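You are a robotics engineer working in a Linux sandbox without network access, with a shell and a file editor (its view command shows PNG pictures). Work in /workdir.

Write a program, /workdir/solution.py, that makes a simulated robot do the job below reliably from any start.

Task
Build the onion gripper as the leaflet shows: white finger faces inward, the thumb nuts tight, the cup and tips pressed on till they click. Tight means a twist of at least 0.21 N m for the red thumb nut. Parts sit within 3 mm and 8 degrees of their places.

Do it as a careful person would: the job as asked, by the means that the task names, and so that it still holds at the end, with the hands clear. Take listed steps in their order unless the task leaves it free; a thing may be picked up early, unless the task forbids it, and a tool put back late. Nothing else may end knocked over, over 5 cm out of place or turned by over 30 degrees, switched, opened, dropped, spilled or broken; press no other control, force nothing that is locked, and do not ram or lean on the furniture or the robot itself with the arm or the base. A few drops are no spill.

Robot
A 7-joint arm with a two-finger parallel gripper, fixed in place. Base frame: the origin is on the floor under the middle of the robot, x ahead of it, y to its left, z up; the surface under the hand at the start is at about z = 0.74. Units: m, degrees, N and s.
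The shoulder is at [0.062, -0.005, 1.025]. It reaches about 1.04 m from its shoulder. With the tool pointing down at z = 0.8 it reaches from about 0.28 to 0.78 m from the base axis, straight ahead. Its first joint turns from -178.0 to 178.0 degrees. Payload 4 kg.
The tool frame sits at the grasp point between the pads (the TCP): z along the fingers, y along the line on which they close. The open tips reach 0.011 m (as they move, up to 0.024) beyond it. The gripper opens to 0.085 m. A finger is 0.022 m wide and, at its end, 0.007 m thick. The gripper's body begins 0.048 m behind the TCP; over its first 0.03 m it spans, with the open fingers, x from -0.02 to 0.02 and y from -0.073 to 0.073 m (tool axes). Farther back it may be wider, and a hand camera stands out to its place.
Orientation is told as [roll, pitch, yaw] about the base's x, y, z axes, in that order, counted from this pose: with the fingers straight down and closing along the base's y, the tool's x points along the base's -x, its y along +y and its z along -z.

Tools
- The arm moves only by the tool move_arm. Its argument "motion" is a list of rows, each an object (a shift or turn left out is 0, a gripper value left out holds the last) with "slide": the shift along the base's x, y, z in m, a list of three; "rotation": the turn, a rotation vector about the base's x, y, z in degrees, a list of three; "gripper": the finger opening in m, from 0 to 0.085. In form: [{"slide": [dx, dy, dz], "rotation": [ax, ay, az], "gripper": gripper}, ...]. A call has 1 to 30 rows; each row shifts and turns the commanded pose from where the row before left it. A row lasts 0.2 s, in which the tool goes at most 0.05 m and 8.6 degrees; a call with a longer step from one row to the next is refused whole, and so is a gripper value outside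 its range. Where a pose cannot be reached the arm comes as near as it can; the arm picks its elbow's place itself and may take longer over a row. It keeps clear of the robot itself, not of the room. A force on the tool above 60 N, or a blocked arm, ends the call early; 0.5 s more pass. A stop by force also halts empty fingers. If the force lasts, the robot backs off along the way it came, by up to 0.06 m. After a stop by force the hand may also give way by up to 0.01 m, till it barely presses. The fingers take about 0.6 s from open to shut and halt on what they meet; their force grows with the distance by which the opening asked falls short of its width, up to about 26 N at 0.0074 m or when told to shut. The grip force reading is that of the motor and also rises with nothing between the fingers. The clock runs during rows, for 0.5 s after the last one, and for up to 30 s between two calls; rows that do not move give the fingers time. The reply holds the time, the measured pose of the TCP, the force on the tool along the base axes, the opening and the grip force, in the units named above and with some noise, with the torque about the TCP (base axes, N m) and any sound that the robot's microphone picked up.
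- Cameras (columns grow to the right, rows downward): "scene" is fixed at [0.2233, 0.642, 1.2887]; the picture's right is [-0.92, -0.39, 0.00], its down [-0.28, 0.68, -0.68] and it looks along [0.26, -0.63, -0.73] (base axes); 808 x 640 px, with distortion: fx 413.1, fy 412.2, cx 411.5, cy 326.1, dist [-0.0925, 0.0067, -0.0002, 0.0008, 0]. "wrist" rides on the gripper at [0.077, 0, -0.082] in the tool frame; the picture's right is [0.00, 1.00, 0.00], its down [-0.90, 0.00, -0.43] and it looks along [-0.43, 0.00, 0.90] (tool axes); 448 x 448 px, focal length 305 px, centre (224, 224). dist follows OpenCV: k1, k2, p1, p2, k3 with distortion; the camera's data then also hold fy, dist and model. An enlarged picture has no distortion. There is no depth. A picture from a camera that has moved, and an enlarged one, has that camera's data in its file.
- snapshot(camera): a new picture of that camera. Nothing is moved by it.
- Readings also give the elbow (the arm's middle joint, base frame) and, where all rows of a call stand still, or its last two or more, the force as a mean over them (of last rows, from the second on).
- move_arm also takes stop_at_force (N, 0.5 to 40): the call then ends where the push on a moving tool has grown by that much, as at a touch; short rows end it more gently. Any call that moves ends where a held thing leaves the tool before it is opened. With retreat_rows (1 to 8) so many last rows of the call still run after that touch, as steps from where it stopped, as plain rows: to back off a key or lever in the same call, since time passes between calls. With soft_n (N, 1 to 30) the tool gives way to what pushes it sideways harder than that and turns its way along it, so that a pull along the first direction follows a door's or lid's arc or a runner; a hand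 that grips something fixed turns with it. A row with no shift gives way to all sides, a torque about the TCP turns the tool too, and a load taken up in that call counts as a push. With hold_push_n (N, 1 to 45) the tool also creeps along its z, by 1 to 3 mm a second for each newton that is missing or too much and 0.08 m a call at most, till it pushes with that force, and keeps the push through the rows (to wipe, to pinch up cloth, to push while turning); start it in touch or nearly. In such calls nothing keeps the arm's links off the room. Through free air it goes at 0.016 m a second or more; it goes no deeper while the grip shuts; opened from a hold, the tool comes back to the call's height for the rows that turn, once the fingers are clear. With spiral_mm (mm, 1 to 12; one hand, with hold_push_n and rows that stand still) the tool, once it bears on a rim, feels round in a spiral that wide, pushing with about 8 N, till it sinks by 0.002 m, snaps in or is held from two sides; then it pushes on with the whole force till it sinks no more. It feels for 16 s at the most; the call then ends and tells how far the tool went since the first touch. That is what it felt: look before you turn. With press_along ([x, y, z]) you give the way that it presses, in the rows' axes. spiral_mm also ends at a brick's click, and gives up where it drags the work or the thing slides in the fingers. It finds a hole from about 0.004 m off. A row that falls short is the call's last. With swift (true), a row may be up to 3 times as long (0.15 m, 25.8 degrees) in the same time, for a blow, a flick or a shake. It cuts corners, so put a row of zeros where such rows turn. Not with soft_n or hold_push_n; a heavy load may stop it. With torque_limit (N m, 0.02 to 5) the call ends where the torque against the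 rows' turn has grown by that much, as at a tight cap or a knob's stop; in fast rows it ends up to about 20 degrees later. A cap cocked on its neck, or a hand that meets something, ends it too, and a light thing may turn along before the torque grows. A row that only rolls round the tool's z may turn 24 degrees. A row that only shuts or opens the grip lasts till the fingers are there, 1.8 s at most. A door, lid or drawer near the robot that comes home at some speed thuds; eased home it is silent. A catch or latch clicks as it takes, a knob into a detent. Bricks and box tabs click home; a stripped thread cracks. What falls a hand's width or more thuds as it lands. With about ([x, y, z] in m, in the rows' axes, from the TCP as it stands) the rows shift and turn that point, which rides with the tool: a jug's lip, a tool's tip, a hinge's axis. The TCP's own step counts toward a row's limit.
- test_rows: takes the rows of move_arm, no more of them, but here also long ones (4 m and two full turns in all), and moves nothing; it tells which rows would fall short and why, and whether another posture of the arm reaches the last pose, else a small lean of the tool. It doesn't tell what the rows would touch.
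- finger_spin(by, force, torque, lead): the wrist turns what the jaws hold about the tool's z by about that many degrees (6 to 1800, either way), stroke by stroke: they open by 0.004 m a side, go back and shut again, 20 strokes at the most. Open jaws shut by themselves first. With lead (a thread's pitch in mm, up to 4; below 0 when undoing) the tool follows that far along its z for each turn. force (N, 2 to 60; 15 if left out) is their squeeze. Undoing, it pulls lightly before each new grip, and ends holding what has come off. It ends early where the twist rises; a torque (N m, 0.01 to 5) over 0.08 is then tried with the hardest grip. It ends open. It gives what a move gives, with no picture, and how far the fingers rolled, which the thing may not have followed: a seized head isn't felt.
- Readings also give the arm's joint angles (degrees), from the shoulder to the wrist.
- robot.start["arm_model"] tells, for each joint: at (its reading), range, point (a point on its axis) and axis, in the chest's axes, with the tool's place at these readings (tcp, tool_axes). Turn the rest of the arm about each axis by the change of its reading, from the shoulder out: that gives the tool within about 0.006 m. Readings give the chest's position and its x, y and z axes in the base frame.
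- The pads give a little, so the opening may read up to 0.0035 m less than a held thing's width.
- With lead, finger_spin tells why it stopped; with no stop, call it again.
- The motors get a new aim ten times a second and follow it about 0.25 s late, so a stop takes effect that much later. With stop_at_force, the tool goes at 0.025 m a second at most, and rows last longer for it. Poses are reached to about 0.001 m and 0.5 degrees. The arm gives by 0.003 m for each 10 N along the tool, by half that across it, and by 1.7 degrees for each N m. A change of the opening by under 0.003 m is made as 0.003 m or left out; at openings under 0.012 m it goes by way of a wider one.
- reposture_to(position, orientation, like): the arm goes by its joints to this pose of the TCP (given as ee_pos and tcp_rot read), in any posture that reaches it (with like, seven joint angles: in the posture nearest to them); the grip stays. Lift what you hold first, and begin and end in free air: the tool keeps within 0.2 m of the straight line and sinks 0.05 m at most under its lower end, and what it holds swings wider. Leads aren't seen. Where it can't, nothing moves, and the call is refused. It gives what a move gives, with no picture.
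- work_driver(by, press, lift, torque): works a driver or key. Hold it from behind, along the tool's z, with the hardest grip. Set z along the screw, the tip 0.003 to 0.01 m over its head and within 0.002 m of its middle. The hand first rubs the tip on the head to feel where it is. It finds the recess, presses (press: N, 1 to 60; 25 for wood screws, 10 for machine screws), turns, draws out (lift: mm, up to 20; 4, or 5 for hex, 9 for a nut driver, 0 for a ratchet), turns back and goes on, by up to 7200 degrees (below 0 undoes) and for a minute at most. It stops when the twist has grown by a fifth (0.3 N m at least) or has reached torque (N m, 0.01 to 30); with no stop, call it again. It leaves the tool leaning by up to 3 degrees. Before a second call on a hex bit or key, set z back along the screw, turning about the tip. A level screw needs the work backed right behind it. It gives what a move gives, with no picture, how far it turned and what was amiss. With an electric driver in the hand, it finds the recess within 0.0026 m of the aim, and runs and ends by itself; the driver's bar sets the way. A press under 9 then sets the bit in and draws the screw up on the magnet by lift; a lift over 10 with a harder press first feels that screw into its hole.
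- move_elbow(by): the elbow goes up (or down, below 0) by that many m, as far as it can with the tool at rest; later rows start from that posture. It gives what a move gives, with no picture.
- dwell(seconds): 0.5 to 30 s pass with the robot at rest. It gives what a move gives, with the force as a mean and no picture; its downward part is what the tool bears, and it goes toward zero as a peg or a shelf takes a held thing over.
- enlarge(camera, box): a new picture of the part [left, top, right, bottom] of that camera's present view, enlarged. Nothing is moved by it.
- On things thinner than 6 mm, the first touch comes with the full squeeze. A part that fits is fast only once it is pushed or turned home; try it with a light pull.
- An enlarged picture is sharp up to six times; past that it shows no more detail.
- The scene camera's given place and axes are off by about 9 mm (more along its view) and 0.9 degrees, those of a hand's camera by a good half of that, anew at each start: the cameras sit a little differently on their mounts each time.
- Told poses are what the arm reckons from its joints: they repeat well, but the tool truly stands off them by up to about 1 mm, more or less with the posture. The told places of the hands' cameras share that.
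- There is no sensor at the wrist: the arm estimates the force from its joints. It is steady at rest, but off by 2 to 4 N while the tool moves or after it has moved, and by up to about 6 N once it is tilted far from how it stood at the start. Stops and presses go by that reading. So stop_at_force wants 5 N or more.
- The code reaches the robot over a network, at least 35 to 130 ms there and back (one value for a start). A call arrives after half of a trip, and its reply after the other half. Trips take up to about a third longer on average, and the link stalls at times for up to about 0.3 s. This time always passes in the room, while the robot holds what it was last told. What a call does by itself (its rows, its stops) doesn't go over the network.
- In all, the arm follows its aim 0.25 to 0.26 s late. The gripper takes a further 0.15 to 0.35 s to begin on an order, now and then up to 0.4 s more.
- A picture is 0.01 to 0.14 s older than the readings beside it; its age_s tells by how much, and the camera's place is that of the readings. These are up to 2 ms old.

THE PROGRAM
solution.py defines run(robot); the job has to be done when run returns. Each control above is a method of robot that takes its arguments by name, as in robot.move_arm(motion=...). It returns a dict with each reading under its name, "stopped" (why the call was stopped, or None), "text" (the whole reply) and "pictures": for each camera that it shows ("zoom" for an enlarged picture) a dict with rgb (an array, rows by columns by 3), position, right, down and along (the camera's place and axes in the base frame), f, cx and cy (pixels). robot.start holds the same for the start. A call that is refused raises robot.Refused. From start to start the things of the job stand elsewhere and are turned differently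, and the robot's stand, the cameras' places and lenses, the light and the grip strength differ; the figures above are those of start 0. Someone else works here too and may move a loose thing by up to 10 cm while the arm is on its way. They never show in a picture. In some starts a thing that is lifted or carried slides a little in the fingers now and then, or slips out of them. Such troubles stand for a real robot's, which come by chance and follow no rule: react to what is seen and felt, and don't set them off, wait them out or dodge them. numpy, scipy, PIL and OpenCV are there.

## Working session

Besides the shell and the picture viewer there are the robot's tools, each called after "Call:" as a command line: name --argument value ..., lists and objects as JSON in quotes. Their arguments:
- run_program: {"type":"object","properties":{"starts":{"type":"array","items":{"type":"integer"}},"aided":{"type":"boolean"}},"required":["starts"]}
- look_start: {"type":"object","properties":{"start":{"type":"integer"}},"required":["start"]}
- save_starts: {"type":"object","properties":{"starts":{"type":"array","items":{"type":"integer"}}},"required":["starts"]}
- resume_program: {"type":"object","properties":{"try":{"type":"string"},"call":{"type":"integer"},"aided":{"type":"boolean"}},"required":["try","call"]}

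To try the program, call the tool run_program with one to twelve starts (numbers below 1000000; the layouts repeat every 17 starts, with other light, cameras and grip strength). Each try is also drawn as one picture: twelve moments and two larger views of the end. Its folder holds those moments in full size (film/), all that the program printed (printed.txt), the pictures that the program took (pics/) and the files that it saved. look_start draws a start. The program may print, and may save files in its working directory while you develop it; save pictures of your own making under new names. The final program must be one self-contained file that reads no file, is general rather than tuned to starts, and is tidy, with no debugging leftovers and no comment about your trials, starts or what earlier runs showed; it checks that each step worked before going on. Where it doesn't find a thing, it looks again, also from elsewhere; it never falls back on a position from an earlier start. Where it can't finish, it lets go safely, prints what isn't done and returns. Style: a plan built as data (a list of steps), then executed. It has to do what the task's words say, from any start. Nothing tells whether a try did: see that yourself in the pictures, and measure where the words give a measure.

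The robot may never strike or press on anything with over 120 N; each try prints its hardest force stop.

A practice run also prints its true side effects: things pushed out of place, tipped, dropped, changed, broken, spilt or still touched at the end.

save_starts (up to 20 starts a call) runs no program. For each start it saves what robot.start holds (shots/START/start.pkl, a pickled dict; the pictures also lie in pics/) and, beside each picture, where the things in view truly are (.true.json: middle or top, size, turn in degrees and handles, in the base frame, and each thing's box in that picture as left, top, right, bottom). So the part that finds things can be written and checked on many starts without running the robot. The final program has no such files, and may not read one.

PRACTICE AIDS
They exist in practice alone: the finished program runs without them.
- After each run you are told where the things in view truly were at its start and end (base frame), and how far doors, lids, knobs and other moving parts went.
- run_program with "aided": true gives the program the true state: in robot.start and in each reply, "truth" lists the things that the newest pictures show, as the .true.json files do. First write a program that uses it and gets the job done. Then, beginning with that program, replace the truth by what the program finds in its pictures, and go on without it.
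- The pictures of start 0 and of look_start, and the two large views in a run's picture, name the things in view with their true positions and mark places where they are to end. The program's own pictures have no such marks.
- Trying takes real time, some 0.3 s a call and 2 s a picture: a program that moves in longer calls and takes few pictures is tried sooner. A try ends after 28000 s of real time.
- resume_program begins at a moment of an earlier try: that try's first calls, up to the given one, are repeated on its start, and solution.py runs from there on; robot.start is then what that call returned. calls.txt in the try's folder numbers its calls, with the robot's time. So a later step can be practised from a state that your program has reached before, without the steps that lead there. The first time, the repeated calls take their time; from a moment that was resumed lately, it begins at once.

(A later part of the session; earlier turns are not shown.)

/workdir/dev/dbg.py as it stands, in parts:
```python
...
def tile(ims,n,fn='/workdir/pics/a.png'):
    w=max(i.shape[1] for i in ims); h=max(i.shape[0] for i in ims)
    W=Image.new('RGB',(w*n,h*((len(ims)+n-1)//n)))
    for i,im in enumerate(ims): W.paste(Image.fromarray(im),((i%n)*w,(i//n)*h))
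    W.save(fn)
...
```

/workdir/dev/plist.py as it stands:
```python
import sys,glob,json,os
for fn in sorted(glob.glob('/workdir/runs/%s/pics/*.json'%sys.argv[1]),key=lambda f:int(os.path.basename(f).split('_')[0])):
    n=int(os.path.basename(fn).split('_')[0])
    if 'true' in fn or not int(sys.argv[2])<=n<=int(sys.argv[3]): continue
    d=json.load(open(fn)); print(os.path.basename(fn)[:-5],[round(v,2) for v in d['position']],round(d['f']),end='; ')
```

Call:
run_program --starts '[200,201,202,203,204,205,206,207,208,209,210,211]'

```text
start 200: the program ran to its end; ended at 1284 s after 944 calls; force stops 0; side effects: none; picture: runs/051_start200/film.png
truly, at the start (base frame, m): gripper palm middle [0.473, 0.261, 0.774], turned -165.0 degrees; bellows finger middle [0.302, 0.524, 0.791], turned 126.0 degrees; bellows finger middle [0.215, 0.545, 0.791], turned 45.0 degrees; bellows finger middle [0.346, 0.486, 0.791], turned -47.0 degrees; bellows finger middle [0.389, 0.441, 0.791], turned -47.0 degrees; spacer sleeve middle [0.551, 0.111, 0.751], turned -45.0 degrees; spacer sleeve middle [0.595, 0.067, 0.751], turned -45.0 degrees; spacer sleeve middle [0.639, 0.023, 0.751], turned -45.0 degrees; spacer sleeve middle [0.681, -0.046, 0.751], turned -133.0 degrees; suction stem middle [0.239, 0.496, 0.775], turned -47.0 degrees; clamp plate middle [0.705, 0.133, 0.761], turned -45.0 degrees; red thumb nut middle [0.511, 0.069, 0.752], turned -45.0 degrees; finger tip middle [0.266, 0.457, 0.756], turned 67.0 degrees; red thumb nut middle [0.554, 0.026, 0.752], turned -45.0 degrees; finger tip middle [0.19, 0.483, 0.756], turned -37.0 degrees; red thumb nut middle [0.598, -0.018, 0.752], turned -45.0 degrees
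truly, at the end (base frame, m): gripper palm middle [0.473, 0.26, 0.774], turned -166.0 degrees; bellows finger middle [0.425, 0.247, 0.811], turned 104.0 degrees; bellows finger middle [0.461, 0.308, 0.811], turned 14.0 degrees; bellows finger middle [0.522, 0.273, 0.811], turned -76.0 degrees; bellows finger middle [0.486, 0.211, 0.811], turned -166.0 degrees; suction stem middle [0.473, 0.259, 0.795], turned -107.0 degrees; clamp plate middle [0.474, 0.26, 0.793], turned -76.0 degrees; red thumb nut middle [0.544, 0.218, 0.804], turned -128.0 degrees; finger tip middle [0.486, 0.211, 0.862], turned 26.0 degrees; red thumb nut middle [0.432, 0.189, 0.804], turned -14.0 degrees; finger tip middle [0.522, 0.273, 0.862], turned -8.0 degrees; red thumb nut middle [0.515, 0.33, 0.804], turned -15.0 degrees; finger tip middle [0.425, 0.247, 0.862], turned -3.0 degrees; red thumb nut middle [0.403, 0.301, 0.804], turned -106.0 degrees; finger tip middle [0.461, 0.308, 0.862], turned -96.0 degrees; suction cup middle [0.473, 0.259, 0.833], turned -78.0 degrees
The onion gripper is built.

start 201: the program ran to its end; ended at 1336 s after 950 calls; force stops 0; side effects: none; picture: runs/051_start201/film.png
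truly, at the start (base frame, m): gripper palm middle [0.458, -0.229, 0.774], turned -98.0 degrees; bellows finger middle [0.572, 0.104, 0.791], turned -80.0 degrees; bellows finger middle [0.545, 0.052, 0.791], turned -90.0 degrees; bellows finger middle [0.545, -0.01, 0.791], turned -90.0 degrees; bellows finger middle [0.544, -0.072, 0.791], turned -90.0 degrees; spacer sleeve middle [0.418, -0.412, 0.751], turned -90.0 degrees; spacer sleeve middle [0.418, -0.474, 0.751], turned -90.0 degrees; spacer sleeve middle [0.418, -0.536, 0.751], turned -90.0 degrees; spacer sleeve middle [0.425, -0.627, 0.751], turned 99.0 degrees; suction stem middle [0.47, 0.127, 0.775], turned -143.0 degrees; clamp plate middle [0.542, -0.505, 0.761], turned -90.0 degrees; red thumb nut middle [0.36, -0.412, 0.752], turned -90.0 degrees; finger tip middle [0.396, 0.055, 0.756], turned 177.0 degrees; red thumb nut middle [0.36, -0.474, 0.752], turned -90.0 degrees; finger tip middle [0.463, 0.067, 0.756], turned 111.0 degrees; red thumb nut middle [0.36, -0.536, 0.752], turned -90.0 degrees
truly, at the end (base frame, m): gripper palm middle [0.456, -0.227, 0.774], turned -98.0 degrees; bellows finger middle [0.449, -0.276, 0.811], turned 171.0 degrees; bellows finger middle [0.407, -0.219, 0.811], turned 82.0 degrees; bellows finger middle [0.506, -0.234, 0.811], turned -98.0 degrees; bellows finger middle [0.464, -0.177, 0.811], turned -8.0 degrees; suction stem middle [0.456, -0.226, 0.795], turned 178.0 degrees; clamp plate middle [0.457, -0.227, 0.793], turned -9.0 degrees; red thumb nut middle [0.505, -0.293, 0.804], turned -108.0 degrees; finger tip middle [0.449, -0.276, 0.862], turned 153.0 degrees; red thumb nut middle [0.391, -0.276, 0.804], turned -30.0 degrees; finger tip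 middle [0.407, -0.219, 0.862], turned -3.0 degrees; red thumb nut middle [0.522, -0.178, 0.804], turned -32.0 degrees; finger tip middle [0.506, -0.234, 0.862], turned 171.0 degrees; red thumb nut middle [0.408, -0.161, 0.804], turned -129.0 degrees; finger tip middle [0.464, -0.177, 0.862], turned -84.0 degrees; suction cup middle [0.456, -0.226, 0.833], turned -143.0 degrees
The onion gripper is built.

start 202: the program ran to its end; ended at 1357 s after 988 calls; force stops 0; side effects: none; picture: runs/051_start202/film.png
truly, at the start (base frame, m): gripper palm middle [0.605, 0.17, 0.774], turned -147.0 degrees; bellows finger middle [0.386, 0.403, 0.791], turned 148.0 degrees; bellows finger middle [0.484, 0.5, 0.791], turned -40.0 degrees; bellows finger middle [0.531, 0.461, 0.791], turned -40.0 degrees; bellows finger middle [0.579, 0.421, 0.791], turned -40.0 degrees; spacer sleeve middle [0.728, 0.075, 0.751], turned -45.0 degrees; spacer sleeve middle [0.772, 0.031, 0.751], turned -45.0 degrees; spacer sleeve middle [0.796, -0.005, 0.751], turned -92.0 degrees; spacer sleeve middle [0.837, -0.049, 0.751], turned -116.0 degrees; suction stem middle [0.443, 0.432, 0.775], turned -125.0 degrees; clamp plate middle [0.882, 0.097, 0.761], turned -45.0 degrees; red thumb nut middle [0.687, 0.034, 0.752], turned -45.0 degrees; finger tip middle [0.435, 0.54, 0.756], turned -129.0 degrees; red thumb nut middle [0.731, -0.01, 0.752], turned -45.0 degrees; finger tip middle [0.398, 0.507, 0.756], turned 0.0 degrees; red thumb nut middle [0.775, -0.053, 0.752], turned -45.0 degrees
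truly, at the end (base frame, m): gripper palm middle [0.605, 0.17, 0.774], turned -148.0 degrees; bellows finger middle [0.563, 0.143, 0.811], turned 122.0 degrees; bellows finger middle [0.647, 0.197, 0.811], turned -58.0 degrees; bellows finger middle [0.632, 0.128, 0.811], turned -148.0 degrees; bellows finger middle [0.579, 0.212, 0.811], turned 32.0 degrees; suction stem middle [0.605, 0.171, 0.795], turned -150.0 degrees; clamp plate middle [0.605, 0.17, 0.793], turned 32.0 degrees; red thumb nut middle [0.587, 0.09, 0.804], turned -4.0 degrees; finger tip middle [0.563, 0.143, 0.862], turned 112.0 degrees; red thumb nut middle [0.623, 0.25, 0.804], turned -1.0 degrees; finger tip middle [0.579, 0.212, 0.862], turned -29.0 degrees; red thumb nut middle [0.525, 0.188, 0.804], turned -91.0 degrees; finger tip middle [0.647, 0.197, 0.862], turned -143.0 degrees; red thumb nut middle [0.685, 0.152, 0.804], turned 79.0 degrees; finger tip middle [0.632, 0.128, 0.862], turned -36.0 degrees; suction cup middle [0.605, 0.171, 0.833], turned -98.0 degrees
The onion gripper is built.

start 203: the program ran to its end; ended at 1428 s after 1074 calls; force stops 0; side effects: none; picture: runs/051_start203/film.png
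truly, at the start (base frame, m): gripper palm middle [0.583, 0.4, 0.774], turned -34.0 degrees; bellows finger middle [0.331, 0.655, 0.791], turned 53.0 degrees; bellows finger middle [0.421, 0.61, 0.791], turned -48.0 degrees; bellows finger middle [0.457, 0.576, 0.791], turned -45.0 degrees; bellows finger middle [0.5, 0.532, 0.791], turned -45.0 degrees; spacer sleeve middle [0.658, 0.217, 0.751], turned -45.0 degrees; spacer sleeve middle [0.701, 0.173, 0.751], turned -45.0 degrees; spacer sleeve middle [0.763, 0.107, 0.751], turned 116.0 degrees; spacer sleeve middle [0.789, 0.085, 0.751], turned -45.0 degrees; suction stem middle [0.278, 0.598, 0.775], turned 61.0 degrees; clamp plate middle [0.811, 0.239, 0.761], turned -45.0 degrees; red thumb nut middle [0.617, 0.176, 0.752], turned -45.0 degrees; finger tip middle [0.343, 0.527, 0.756], turned 153.0 degrees; red thumb nut middle [0.66, 0.132, 0.752], turned -45.0 degrees; finger tip middle [0.408, 0.68, 0.756], turned -112.0 degrees; red thumb nut middle [0.704, 0.088, 0.752], turned -45.0 degrees
truly, at the end (base frame, m): gripper palm middle [0.583, 0.399, 0.774], turned -34.0 degrees; bellows finger middle [0.611, 0.44, 0.811], turned -34.0 degrees; bellows finger middle [0.554, 0.358, 0.811], turned 146.0 degrees; bellows finger middle [0.541, 0.427, 0.811], turned 56.0 degrees; bellows finger middle [0.624, 0.371, 0.811], turned -125.0 degrees; suction stem middle [0.582, 0.399, 0.795], turned 27.0 degrees; clamp plate middle [0.583, 0.399, 0.793], turned 56.0 degrees; red thumb nut middle [0.663, 0.415, 0.804], turned -92.0 degrees; finger tip middle [0.624, 0.371, 0.862], turned 149.0 degrees; red thumb nut middle [0.502, 0.384, 0.804], turned -90.0 degrees; finger tip middle [0.554, 0.358, 0.862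], turned -147.0 degrees; red thumb nut middle [0.567, 0.48, 0.804], turned -2.0 degrees; finger tip middle [0.611, 0.44, 0.862], turned -64.0 degrees; red thumb nut middle [0.598, 0.319, 0.804], turned 16.0 degrees; finger tip middle [0.541, 0.427, 0.862], turned -34.0 degrees; suction cup middle [0.582, 0.399, 0.833], turned -94.0 degrees
The onion gripper is built.

start 204: the program ran to its end; ended at 1260 s after 897 calls; force stops 0; side effects: none; picture: runs/051_start204/film.png
truly, at the start (base frame, m): gripper palm middle [0.466, 0.235, 0.774], turned -60.0 degrees; bellows finger middle [0.314, 0.528, 0.791], turned 67.0 degrees; bellows finger middle [0.218, 0.472, 0.791], turned -65.0 degrees; bellows finger middle [0.34, 0.473, 0.791], turned -40.0 degrees; bellows finger middle [0.387, 0.433, 0.791], turned -40.0 degrees; spacer sleeve middle [0.551, 0.111, 0.751], turned -45.0 degrees; spacer sleeve middle [0.595, 0.067, 0.751], turned -45.0 degrees; spacer sleeve middle [0.622, 0.039, 0.751], turned -150.0 degrees; spacer sleeve middle [0.683, -0.021, 0.751], turned -45.0 degrees; suction stem middle [0.301, 0.589, 0.771], turned -46.0 degrees; clamp plate middle [0.705, 0.133, 0.761], turned -45.0 degrees; red thumb nut middle [0.511, 0.069, 0.752], turned -45.0 degrees; finger tip middle [0.276, 0.455, 0.756], turned 131.0 degrees; red thumb nut middle [0.554, 0.026, 0.752], turned -45.0 degrees; finger tip middle [0.194, 0.52, 0.756], turned -85.0 degrees; red thumb nut middle [0.598, -0.018, 0.752], turned -45.0 degrees
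truly, at the end (base frame, m): gripper palm middle [0.466, 0.236, 0.774], turned -60.0 degrees; bellows finger middle [0.441, 0.28, 0.811], turned 29.0 degrees; bellows finger middle [0.423, 0.211, 0.811], turned 120.0 degrees; bellows finger middle [0.509, 0.26, 0.811], turned -60.0 degrees; bellows finger middle [0.49, 0.192, 0.811], turned -150.0 degrees; suction stem middle [0.465, 0.236, 0.795], turned -91.0 degrees; clamp plate middle [0.465, 0.236, 0.793], turned -60.0 degrees; red thumb nut middle [0.545, 0.214, 0.804], turned -117.0 degrees; finger tip middle [0.423, 0.211, 0.862], turned -170.0 degrees; red thumb nut middle [0.444, 0.157, 0.804], turned -3.0 degrees; finger tip middle [0.509, 0.26, 0.862], turned -130.0 degrees; red thumb nut middle [0.487, 0.315, 0.804], turned -13.0 degrees; finger tip middle [0.441, 0.28, 0.862], turned -71.0 degrees; red thumb nut middle [0.387, 0.257, 0.804], turned -105.0 degrees; finger tip middle [0.49, 0.192, 0.862], turned -72.0 degrees; suction cup middle [0.465, 0.236, 0.833], turned -41.0 degrees
The onion gripper is built.

start 205: the program ran to its end; ended at 1239 s after 915 calls; force stops 0; side effects: none; picture: runs/051_start205/film.png
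truly, at the start (base frame, m): gripper palm middle [0.458, 0.256, 0.774], turned -164.0 degrees; bellows finger middle [0.291, 0.625, 0.791], turned 50.0 degrees; bellows finger middle [0.318, 0.543, 0.791], turned 146.0 degrees; bellows finger middle [0.386, 0.505, 0.791], turned -45.0 degrees; bellows finger middle [0.43, 0.461, 0.791], turned -45.0 degrees; spacer sleeve middle [0.587, 0.146, 0.751], turned -45.0 degrees; spacer sleeve middle [0.631, 0.102, 0.751], turned -45.0 degrees; spacer sleeve middle [0.65, 0.066, 0.751], turned -71.0 degrees; spacer sleeve middle [0.718, 0.014, 0.751], turned -45.0 degrees; suction stem middle [0.237, 0.524, 0.775], turned -102.0 degrees; clamp plate middle [0.74, 0.168, 0.761], turned -45.0 degrees; red thumb nut middle [0.546, 0.105, 0.752], turned -45.0 degrees; finger tip middle [0.326, 0.484, 0.756], turned -156.0 degrees; red thumb nut middle [0.59, 0.061, 0.752], turned -45.0 degrees; finger tip middle [0.217, 0.462, 0.756], turned -78.0 degrees; red thumb nut middle [0.634, 0.017, 0.752], turned -45.0 degrees
truly, at the end (base frame, m): gripper palm middle [0.457, 0.255, 0.774], turned -164.0 degrees; bellows finger middle [0.443, 0.303, 0.811], turned 16.0 degrees; bellows finger middle [0.409, 0.241, 0.811], turned 106.0 degrees; bellows finger middle [0.471, 0.207, 0.811], turned -164.0 degrees; bellows finger middle [0.505, 0.269, 0.811], turned -74.0 degrees; suction stem middle [0.457, 0.254, 0.795], turned -146.0 degrees; clamp plate middle [0.456, 0.254, 0.793], turned 16.0 degrees; red thumb nut middle [0.385, 0.295, 0.804], turned -138.0 degrees; finger tip middle [0.443, 0.303, 0.862], turned 160.0 degrees; red thumb nut middle [0.529, 0.215, 0.804], turned -115.0 degrees; finger tip middle [0.409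, 0.241, 0.862], turned -88.0 degrees; red thumb nut middle [0.497, 0.327, 0.804], turned -4.0 degrees; finger tip middle [0.505, 0.269, 0.862], turned 1.0 degrees; red thumb nut middle [0.417, 0.183, 0.804], turned -19.0 degrees; finger tip middle [0.471, 0.207, 0.862], turned -89.0 degrees; suction cup middle [0.457, 0.254, 0.833], turned -60.0 degrees
tip 3 on: the tip does not stand as it seemed to
The onion gripper is built.

start 206: the program ran to its end; ended at 1397 s after 1005 calls; force stops 0; side effects: none; picture: runs/051_start206/film.png
truly, at the start (base frame, m): gripper palm middle [0.571, 0.299, 0.774], turned 29.0 degrees; bellows finger middle [0.256, 0.5, 0.791], turned -88.0 degrees; bellows finger middle [0.435, 0.586, 0.791], turned -71.0 degrees; bellows finger middle [0.449, 0.523, 0.791], turned -43.0 degrees; bellows finger middle [0.494, 0.481, 0.791], turned -43.0 degrees; spacer sleeve middle [0.658, 0.146, 0.751], turned -45.0 degrees; spacer sleeve middle [0.701, 0.102, 0.751], turned -45.0 degrees; spacer sleeve middle [0.732, 0.042, 0.751], turned -68.0 degrees; spacer sleeve middle [0.809, -0.008, 0.751], turned 71.0 degrees; suction stem middle [0.292, 0.537, 0.775], turned 142.0 degrees; clamp plate middle [0.811, 0.168, 0.761], turned -45.0 degrees; red thumb nut middle [0.617, 0.105, 0.752], turned -45.0 degrees; finger tip middle [0.369, 0.488, 0.756], turned 48.0 degrees; red thumb nut middle [0.66, 0.061, 0.752], turned -45.0 degrees; finger tip middle [0.354, 0.583, 0.756], turned 0.0 degrees; red thumb nut middle [0.704, 0.017, 0.752], turned -45.0 degrees
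truly, at the end (base frame, m): gripper palm middle [0.571, 0.299, 0.774], turned 29.0 degrees; bellows finger middle [0.615, 0.323, 0.811], turned -61.0 degrees; bellows finger middle [0.595, 0.255, 0.811], turned -151.0 degrees; bellows finger middle [0.527, 0.274, 0.811], turned 119.0 degrees; bellows finger middle [0.547, 0.343, 0.811], turned 29.0 degrees; suction stem middle [0.571, 0.298, 0.795], turned 110.0 degrees; clamp plate middle [0.571, 0.298, 0.793], turned 28.0 degrees; red thumb nut middle [0.548, 0.22, 0.804], turned -35.0 degrees; finger tip middle [0.615, 0.323, 0.862], turned 13.0 degrees; red thumb nut middle [0.492, 0.322, 0.804], turned -97.0 degrees; finger tip middle [0.527, 0.274, 0.862], turned -25.0 degrees; red thumb nut middle [0.594, 0.378, 0.804], turned -10.0 degrees; finger tip middle [0.595, 0.255, 0.862], turned -74.0 degrees; red thumb nut middle [0.65, 0.276, 0.804], turned -85.0 degrees; finger tip middle [0.547, 0.343, 0.862], turned -55.0 degrees; suction cup middle [0.571, 0.298, 0.833], turned 16.0 degrees
finger 2 in: the finger is not gripped squarely
tip 3 on: the tip does not stand as it seemed to
The onion gripper is built.

start 207: the program ran to its end; ended at 1324 s after 958 calls; force stops 0; side effects: none; picture: runs/051_start207/film.png
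truly, at the start (base frame, m): gripper palm middle [0.568, 0.239, 0.774], turned 148.0 degrees; bellows finger middle [0.385, 0.573, 0.791], turned 52.0 degrees; bellows finger middle [0.467, 0.519, 0.791], turned -134.0 degrees; bellows finger middle [0.488, 0.474, 0.791], turned -46.0 degrees; bellows finger middle [0.532, 0.43, 0.791], turned -46.0 degrees; spacer sleeve middle [0.693, 0.111, 0.751], turned -45.0 degrees; spacer sleeve middle [0.737, 0.067, 0.751], turned -45.0 degrees; spacer sleeve middle [0.792, 0.029, 0.751], turned 38.0 degrees; spacer sleeve middle [0.824, -0.021, 0.751], turned -45.0 degrees; suction stem middle [0.447, 0.613, 0.771], turned -22.0 degrees; clamp plate middle [0.846, 0.133, 0.761], turned -45.0 degrees; red thumb nut middle [0.652, 0.07, 0.752], turned -45.0 degrees; finger tip middle [0.302, 0.466, 0.756], turned -46.0 degrees; red thumb nut middle [0.696, 0.026, 0.752], turned -45.0 degrees; finger tip middle [0.373, 0.419, 0.756], turned 78.0 degrees; red thumb nut middle [0.74, -0.018, 0.752], turned -45.0 degrees
truly, at the end (base frame, m): gripper palm middle [0.567, 0.239, 0.774], turned 147.0 degrees; bellows finger middle [0.525, 0.266, 0.811], turned 57.0 degrees; bellows finger middle [0.609, 0.213, 0.811], turned -122.0 degrees; bellows finger middle [0.54, 0.197, 0.811], turned 147.0 degrees; bellows finger middle [0.594, 0.281, 0.811], turned -32.0 degrees; suction stem middle [0.566, 0.239, 0.795], turned -54.0 degrees; clamp plate middle [0.568, 0.239, 0.793], turned 57.0 degrees; red thumb nut middle [0.55, 0.319, 0.804], turned 32.0 degrees; finger tip middle [0.525, 0.266, 0.862], turned -49.0 degrees; red thumb nut middle [0.487, 0.222, 0.804], turned -62.0 degrees; finger tip middle [0.594, 0.281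, 0.862], turned -29.0 degrees; red thumb nut middle [0.647, 0.257, 0.804], turned -57.0 degrees; finger tip middle [0.54, 0.197, 0.862], turned -136.0 degrees; red thumb nut middle [0.584, 0.159, 0.804], turned 26.0 degrees; finger tip middle [0.609, 0.213, 0.862], turned -33.0 degrees; suction cup middle [0.566, 0.239, 0.833], turned -79.0 degrees
sleeve 1 on: the sleeve does not stand as it seemed to
The onion gripper is built.

start 208: the program ran to its end; ended at 1251 s after 902 calls; force stops 0; side effects: none; picture: runs/051_start208/film.png
truly, at the start (base frame, m): gripper palm middle [0.411, 0.217, 0.774], turned -76.0 degrees; bellows finger middle [0.263, 0.557, 0.791], turned -45.0 degrees; bellows finger middle [0.336, 0.523, 0.791], turned 27.0 degrees; bellows finger middle [0.351, 0.47, 0.791], turned -45.0 degrees; bellows finger middle [0.394, 0.426, 0.791], turned -45.0 degrees; spacer sleeve middle [0.551, 0.111, 0.751], turned -45.0 degrees; spacer sleeve middle [0.595, 0.067, 0.751], turned -45.0 degrees; spacer sleeve middle [0.609, 0.024, 0.751], turned 73.0 degrees; spacer sleeve middle [0.683, -0.041, 0.751], turned 118.0 degrees; suction stem middle [0.244, 0.504, 0.775], turned -121.0 degrees; clamp plate middle [0.705, 0.133, 0.761], turned -45.0 degrees; red thumb nut middle [0.511, 0.069, 0.752], turned -45.0 degrees; finger tip middle [0.237, 0.445, 0.756], turned 94.0 degrees; red thumb nut middle [0.554, 0.026, 0.752], turned -45.0 degrees; finger tip middle [0.173, 0.479, 0.756], turned -175.0 degrees; red thumb nut middle [0.598, -0.018, 0.752], turned -45.0 degrees
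truly, at the end (base frame, m): gripper palm middle [0.41, 0.218, 0.774], turned -77.0 degrees; bellows finger middle [0.422, 0.17, 0.811], turned -166.0 degrees; bellows finger middle [0.362, 0.207, 0.811], turned 103.0 degrees; bellows finger middle [0.399, 0.267, 0.811], turned 13.0 degrees; bellows finger middle [0.459, 0.23, 0.811], turned -77.0 degrees; suction stem middle [0.41, 0.218, 0.795], turned -167.0 degrees; clamp plate middle [0.411, 0.218, 0.793], turned -76.0 degrees; red thumb nut middle [0.48, 0.175, 0.804], turned -150.0 degrees; finger tip middle [0.362, 0.207, 0.862], turned 123.0 degrees; red thumb nut middle [0.368, 0.149, 0.804], turned -21.0 degrees; finger tip middle [0.459, 0.23, 0.862], turned -147.0 degrees; red thumb nut middle [0.453, 0.288, 0.804], turned -6.0 degrees; finger tip middle [0.399, 0.267, 0.862], turned -92.0 degrees; red thumb nut middle [0.341, 0.261, 0.804], turned -121.0 degrees; finger tip middle [0.422, 0.17, 0.862], turned -107.0 degrees; suction cup middle [0.41, 0.218, 0.833], turned -47.0 degrees
The onion gripper is built.

start 209: the program ran to its end; ended at 1379 s after 964 calls; force stops 0; side effects: none; picture: runs/051_start209/film.png
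truly, at the start (base frame, m): gripper palm middle [0.596, 0.298, 0.774], turned -40.0 degrees; bellows finger middle [0.327, 0.565, 0.791], turned -30.0 degrees; bellows finger middle [0.417, 0.567, 0.791], turned -39.0 degrees; bellows finger middle [0.465, 0.528, 0.791], turned -39.0 degrees; bellows finger middle [0.514, 0.489, 0.791], turned -39.0 degrees; spacer sleeve middle [0.658, 0.146, 0.751], turned -45.0 degrees; spacer sleeve middle [0.701, 0.102, 0.751], turned -45.0 degrees; spacer sleeve middle [0.745, 0.058, 0.751], turned -45.0 degrees; spacer sleeve middle [0.789, 0.014, 0.751], turned -45.0 degrees; suction stem middle [0.386, 0.531, 0.775], turned -19.0 degrees; clamp plate middle [0.811, 0.168, 0.761], turned -45.0 degrees; red thumb nut middle [0.617, 0.105, 0.752], turned -45.0 degrees; finger tip middle [0.379, 0.47, 0.756], turned 77.0 degrees; red thumb nut middle [0.66, 0.061, 0.752], turned -45.0 degrees; finger tip middle [0.316, 0.497, 0.756], turned 20.0 degrees; red thumb nut middle [0.704, 0.017, 0.752], turned -45.0 degrees
truly, at the end (base frame, m): gripper palm middle [0.596, 0.299, 0.774], turned -41.0 degrees; bellows finger middle [0.629, 0.337, 0.811], turned -41.0 degrees; bellows finger middle [0.564, 0.261, 0.811], turned 140.0 degrees; bellows finger middle [0.634, 0.267, 0.811], turned -131.0 degrees; bellows finger middle [0.558, 0.331, 0.811], turned 50.0 degrees; suction stem middle [0.595, 0.299, 0.795], turned -13.0 degrees; clamp plate middle [0.596, 0.299, 0.793], turned 50.0 degrees; red thumb nut middle [0.589, 0.38, 0.804], turned -5.0 degrees; finger tip middle [0.558, 0.331, 0.862], turned 66.0 degrees; red thumb nut middle [0.602, 0.217, 0.804], turned 16.0 degrees; finger tip middle [0.629, 0.337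, 0.862], turned -81.0 degrees; red thumb nut middle [0.678, 0.305, 0.804], turned -83.0 degrees; finger tip middle [0.564, 0.261, 0.862], turned -139.0 degrees; red thumb nut middle [0.514, 0.292, 0.804], turned -59.0 degrees; finger tip middle [0.634, 0.267, 0.862], turned -34.0 degrees; suction cup middle [0.595, 0.299, 0.833], turned -79.0 degrees
The onion gripper is built.

start 210: the program ran to its end; ended at 1489 s after 1031 calls; force stops 0; side effects: none; picture: runs/051_start210/film.png
truly, at the start (base frame, m): gripper palm middle [0.458, 0.213, 0.774], turned -56.0 degrees; bellows finger middle [0.369, 0.513, 0.791], turned 115.0 degrees; bellows finger middle [0.292, 0.534, 0.791], turned -98.0 degrees; bellows finger middle [0.413, 0.471, 0.791], turned -47.0 degrees; bellows finger middle [0.455, 0.425, 0.791], turned -47.0 degrees; spacer sleeve middle [0.623, 0.108, 0.751], turned -43.0 degrees; spacer sleeve middle [0.669, 0.065, 0.751], turned -43.0 degrees; spacer sleeve middle [0.701, 0.053, 0.751], turned 23.0 degrees; spacer sleeve middle [0.759, -0.019, 0.751], turned -43.0 degrees; suction stem middle [0.305, 0.481, 0.775], turned -47.0 degrees; clamp plate middle [0.776, 0.135, 0.761], turned -43.0 degrees; red thumb nut middle [0.584, 0.066, 0.752], turned -43.0 degrees; finger tip middle [0.253, 0.5, 0.756], turned 165.0 degrees; red thumb nut middle [0.629, 0.023, 0.752], turned -43.0 degrees; finger tip middle [0.317, 0.433, 0.756], turned 56.0 degrees; red thumb nut middle [0.674, -0.019, 0.752], turned -43.0 degrees
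truly, at the end (base frame, m): gripper palm middle [0.459, 0.213, 0.774], turned -57.0 degrees; bellows finger middle [0.432, 0.255, 0.811], turned 33.0 degrees; bellows finger middle [0.417, 0.186, 0.811], turned 123.0 degrees; bellows finger middle [0.486, 0.172, 0.811], turned -147.0 degrees; bellows finger middle [0.501, 0.241, 0.811], turned -57.0 degrees; suction stem middle [0.458, 0.213, 0.795], turned -89.0 degrees; clamp plate middle [0.459, 0.213, 0.793], turned 33.0 degrees; red thumb nut middle [0.539, 0.196, 0.804], turned -88.0 degrees; finger tip middle [0.486, 0.172, 0.862], turned 123.0 degrees; red thumb nut middle [0.442, 0.133, 0.804], turned 0.0 degrees; finger tip middle [0.501, 0.241, 0.862], turned -62.0 degrees; red thumb nut middle [0.476, 0.293, 0.804], turned 3.0 degrees; finger tip middle [0.417, 0.186, 0.862], turned -169.0 degrees; red thumb nut middle [0.378, 0.23, 0.804], turned -90.0 degrees; finger tip middle [0.432, 0.255, 0.862], turned -61.0 degrees; suction cup middle [0.458, 0.213, 0.833], turned -104.0 degrees
The onion gripper is built.

start 211: the program ran to its end; ended at 687 s after 486 calls; force stops 0; side effects: none; picture: runs/051_start211/film.png
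truly, at the start (base frame, m): gripper palm middle [0.515, 0.166, 0.774], turned 78.0 degrees; bellows finger middle [0.366, 0.493, 0.791], turned -144.0 degrees; bellows finger middle [0.3, 0.446, 0.791], turned -59.0 degrees; bellows finger middle [0.455, 0.43, 0.791], turned -45.0 degrees; bellows finger middle [0.499, 0.386, 0.791], turned -45.0 degrees; spacer sleeve middle [0.658, 0.075, 0.751], turned -45.0 degrees; spacer sleeve middle [0.701, 0.031, 0.751], turned -45.0 degrees; spacer sleeve middle [0.745, -0.012, 0.751], turned -45.0 degrees; spacer sleeve middle [0.816, -0.066, 0.751], turned -55.0 degrees; suction stem middle [0.347, 0.406, 0.775], turned 152.0 degrees; clamp plate middle [0.811, 0.097, 0.761], turned -45.0 degrees; red thumb nut middle [0.617, 0.034, 0.752], turned -45.0 degrees; finger tip middle [0.268, 0.418, 0.756], turned -45.0 degrees; red thumb nut middle [0.66, -0.01, 0.752], turned -45.0 degrees; finger tip middle [0.296, 0.386, 0.756], turned -150.0 degrees; red thumb nut middle [0.704, -0.053, 0.752], turned -45.0 degrees
truly, at the end (base frame, m): gripper palm middle [0.516, 0.166, 0.774], turned 78.0 degrees; bellows finger middle [0.467, 0.177, 0.811], turned 78.0 degrees; bellows finger middle [0.506, 0.118, 0.811], turned 168.0 degrees; bellows finger middle [0.565, 0.156, 0.811], turned -102.0 degrees; bellows finger middle [0.526, 0.216, 0.811], turned -12.0 degrees; spacer sleeve middle [0.447, 0.122, 0.783], turned -28.0 degrees; spacer sleeve middle [0.471, 0.235, 0.783], turned -12.0 degrees; spacer sleeve middle [0.585, 0.211, 0.783], turned -27.0 degrees; spacer sleeve middle [0.561, 0.098, 0.783], turned -48.0 degrees; suction stem middle [0.516, 0.166, 0.795], turned 83.0 degrees; clamp plate middle [0.518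, 0.168, 0.811], turned -12.0 degrees; red thumb nut middle [0.617, 0.034, 0.752], turned -45.0 degrees; finger tip middle [0.268, 0.418, 0.756], turned -45.0 degrees; red thumb nut middle [0.661, -0.01, 0.752], turned -45.0 degrees; finger tip middle [0.296, 0.386, 0.756], turned -150.0 degrees; red thumb nut middle [0.704, -0.053, 0.752], turned -45.0 degrees
plate down: the plate does not lie on the sleeves
plate down: the plate does not lie on the sleeves
plate down: the plate does not lie on the sleeves
plate down: the plate does not lie on the sleeves
plate down: the plate does not lie on the sleeves
plate down: the plate does not lie on the sleeves
Not done: plate down, nut 1 on, nut 1 tight, nut 2 on, nut 2 tight, nut 3 on, nut 3 tight, nut 4 on, nut 4 tight, cup on, cup clicked, tip 1 on, tip 1 clicked, tip 2 on, tip 2 clicked, tip 3 on, tip 3 clicked, tip 4 on, tip 4 clicked
```

```bash
cd /workdir; wc -l runs/051_start211/calls.txt; sed -n '300,372p' runs/051_start211/calls.txt | cut -c1-100 | awk '{printf "%s | ", $0} END{print ""}'; python3 dev/plist.py 051_start211 355 420
```

```text
486 runs/051_start211/calls.txt
300 349.3 s move_arm | 301 349.4 s enlarge | 302 350.7 s move_arm | 303 354.1 s move_arm | 304 354.2 s snapshot | 305 355.6 s move_arm | 306 356.7 s move_arm | 307 356.8 s enlarge | 308 357.6 s move_arm | 309 360.4 s move_arm | 310 360.4 s enlarge | 311 361.6 s move_arm | 312 361.6 s enlarge | 313 363.4 s move_arm | 314 364.5 s move_arm | 315 365.4 s move_arm | 316 365.5 s snapshot | 317 367.6 s move_arm | 318 369.1 s move_arm | 319 369.2 s enlarge | 320 374.3 s move_arm | 321 376.9 s move_arm | 322 380.7 s move_arm | 323 382.8 s move_arm | 324 385.3 s move_arm | 325 385.4 s enlarge | 326 389.0 s move_arm | 327 391.5 s move_arm | 328 395.2 s move_arm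 | 329 397.6 s move_arm | 330 398.7 s move_arm | 331 398.8 s enlarge | 332 403.6 s move_arm | 333 406.2 s move_arm | 334 409.9 s move_arm | 335 411.7 s move_arm | 336 413.1 s move_arm | 337 415.4 s move_arm | 338 415.5 s enlarge | 339 416.4 s move_arm | 340 417.2 s move_arm | 341 417.2 s enlarge | 342 418.2 s move_arm | 343 419.1 s move_arm | 344 419.2 s enlarge | 345 420.0 s move_arm | 346 421.4 s move_arm | 347 421.4 s enlarge | 348 421.6 s snapshot | 349 423.1 s move_arm | 350 423.1 s enlarge | 351 427.5 s move_arm | 352 430.2 s move_arm | 353 433.9 s move_arm | 354 436.3 s move_arm | 355 438.4 s move_arm | 356 438.4 s enlarge | 357 441.9 s move_arm | 358 444.5 s move_arm | 359 448.2 s move_arm | 360 450.6 s move_arm | 361 451.7 s move_arm | 362 451.8 s enlarge | 363 456.9 s move_arm | 364 459.6 s move_arm | 365 463.3 s move_arm | 366 465.1 s move_arm | 367 466.6 s move_arm | 368 469.5 s move_arm | 369 469.5 s enlarge | 370 470.7 s move_arm | 371 470.8 s enlarge | 372 472.1 s move_arm | 
355_zoom [0.53, 0.17, 1.14] 666; 362_zoom [0.53, 0.17, 1.14] 656; 368_zoom [0.53, 0.17, 1.14] 663; 376_zoom [0.53, 0.17, 1.14] 364; 379_zoom [0.53, 0.17, 1.14] 363; 382_zoom [0.5, 0.2, 1.14] 481; 385_zoom [0.53, 0.1, 1.14] 479; 386_wrist [0.53, 0.1, 1.14] 305; 388_zoom [0.53, 0.17, 1.14] 663; 395_zoom [0.53, 0.17, 1.14] 660; 402_zoom [0.53, 0.17, 1.14] 656; 409_zoom [0.53, 0.17, 1.14] 364; 411_zoom [0.53, 0.17, 1.14] 365; 413_zoom [0.52, 0.23, 1.14] 488; 417_zoom [0.56, 0.14, 1.14] 488; 418_wrist [0.56, 0.14, 1.14] 305; 
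```

```bash
cd /workdir; python3 dev/plist.py 051_start211 336 354; python3 - <<'E'
import glob,os,sys
sys.path.insert(0,'dev')
from dbg import *
import numpy as np
fs=sorted(glob.glob('runs/051_start211/pics/*.png'),key=lambda f:int(os.path.basename(f).split('_')[0]))
fs=[f for f in fs if 344<=int(os.path.basename(f).split('_')[0])<=368]
fs=fs[-8:]; print([os.path.basename(f) for f in fs])
tile([np.array(Image.open(f).convert('RGB').resize((336,336))) for f in fs],4)
E
```

```text
336_zoom [0.83, 0.01, 0.86] 305; 339_wrist [0.6, 0.22, 0.99] 305; 342_zoom [0.58, 0.1, 0.97] 305; 346_zoom [0.58, 0.11, 0.94] 305; 348_zoom [0.58, 0.11, 0.93] 305; 352_wrist [0.58, 0.11, 0.99] 305; ['346_zoom.png', '348_zoom.png', '352_wrist.png', '355_zoom.png', '362_zoom.png', '368_zoom.png']
```

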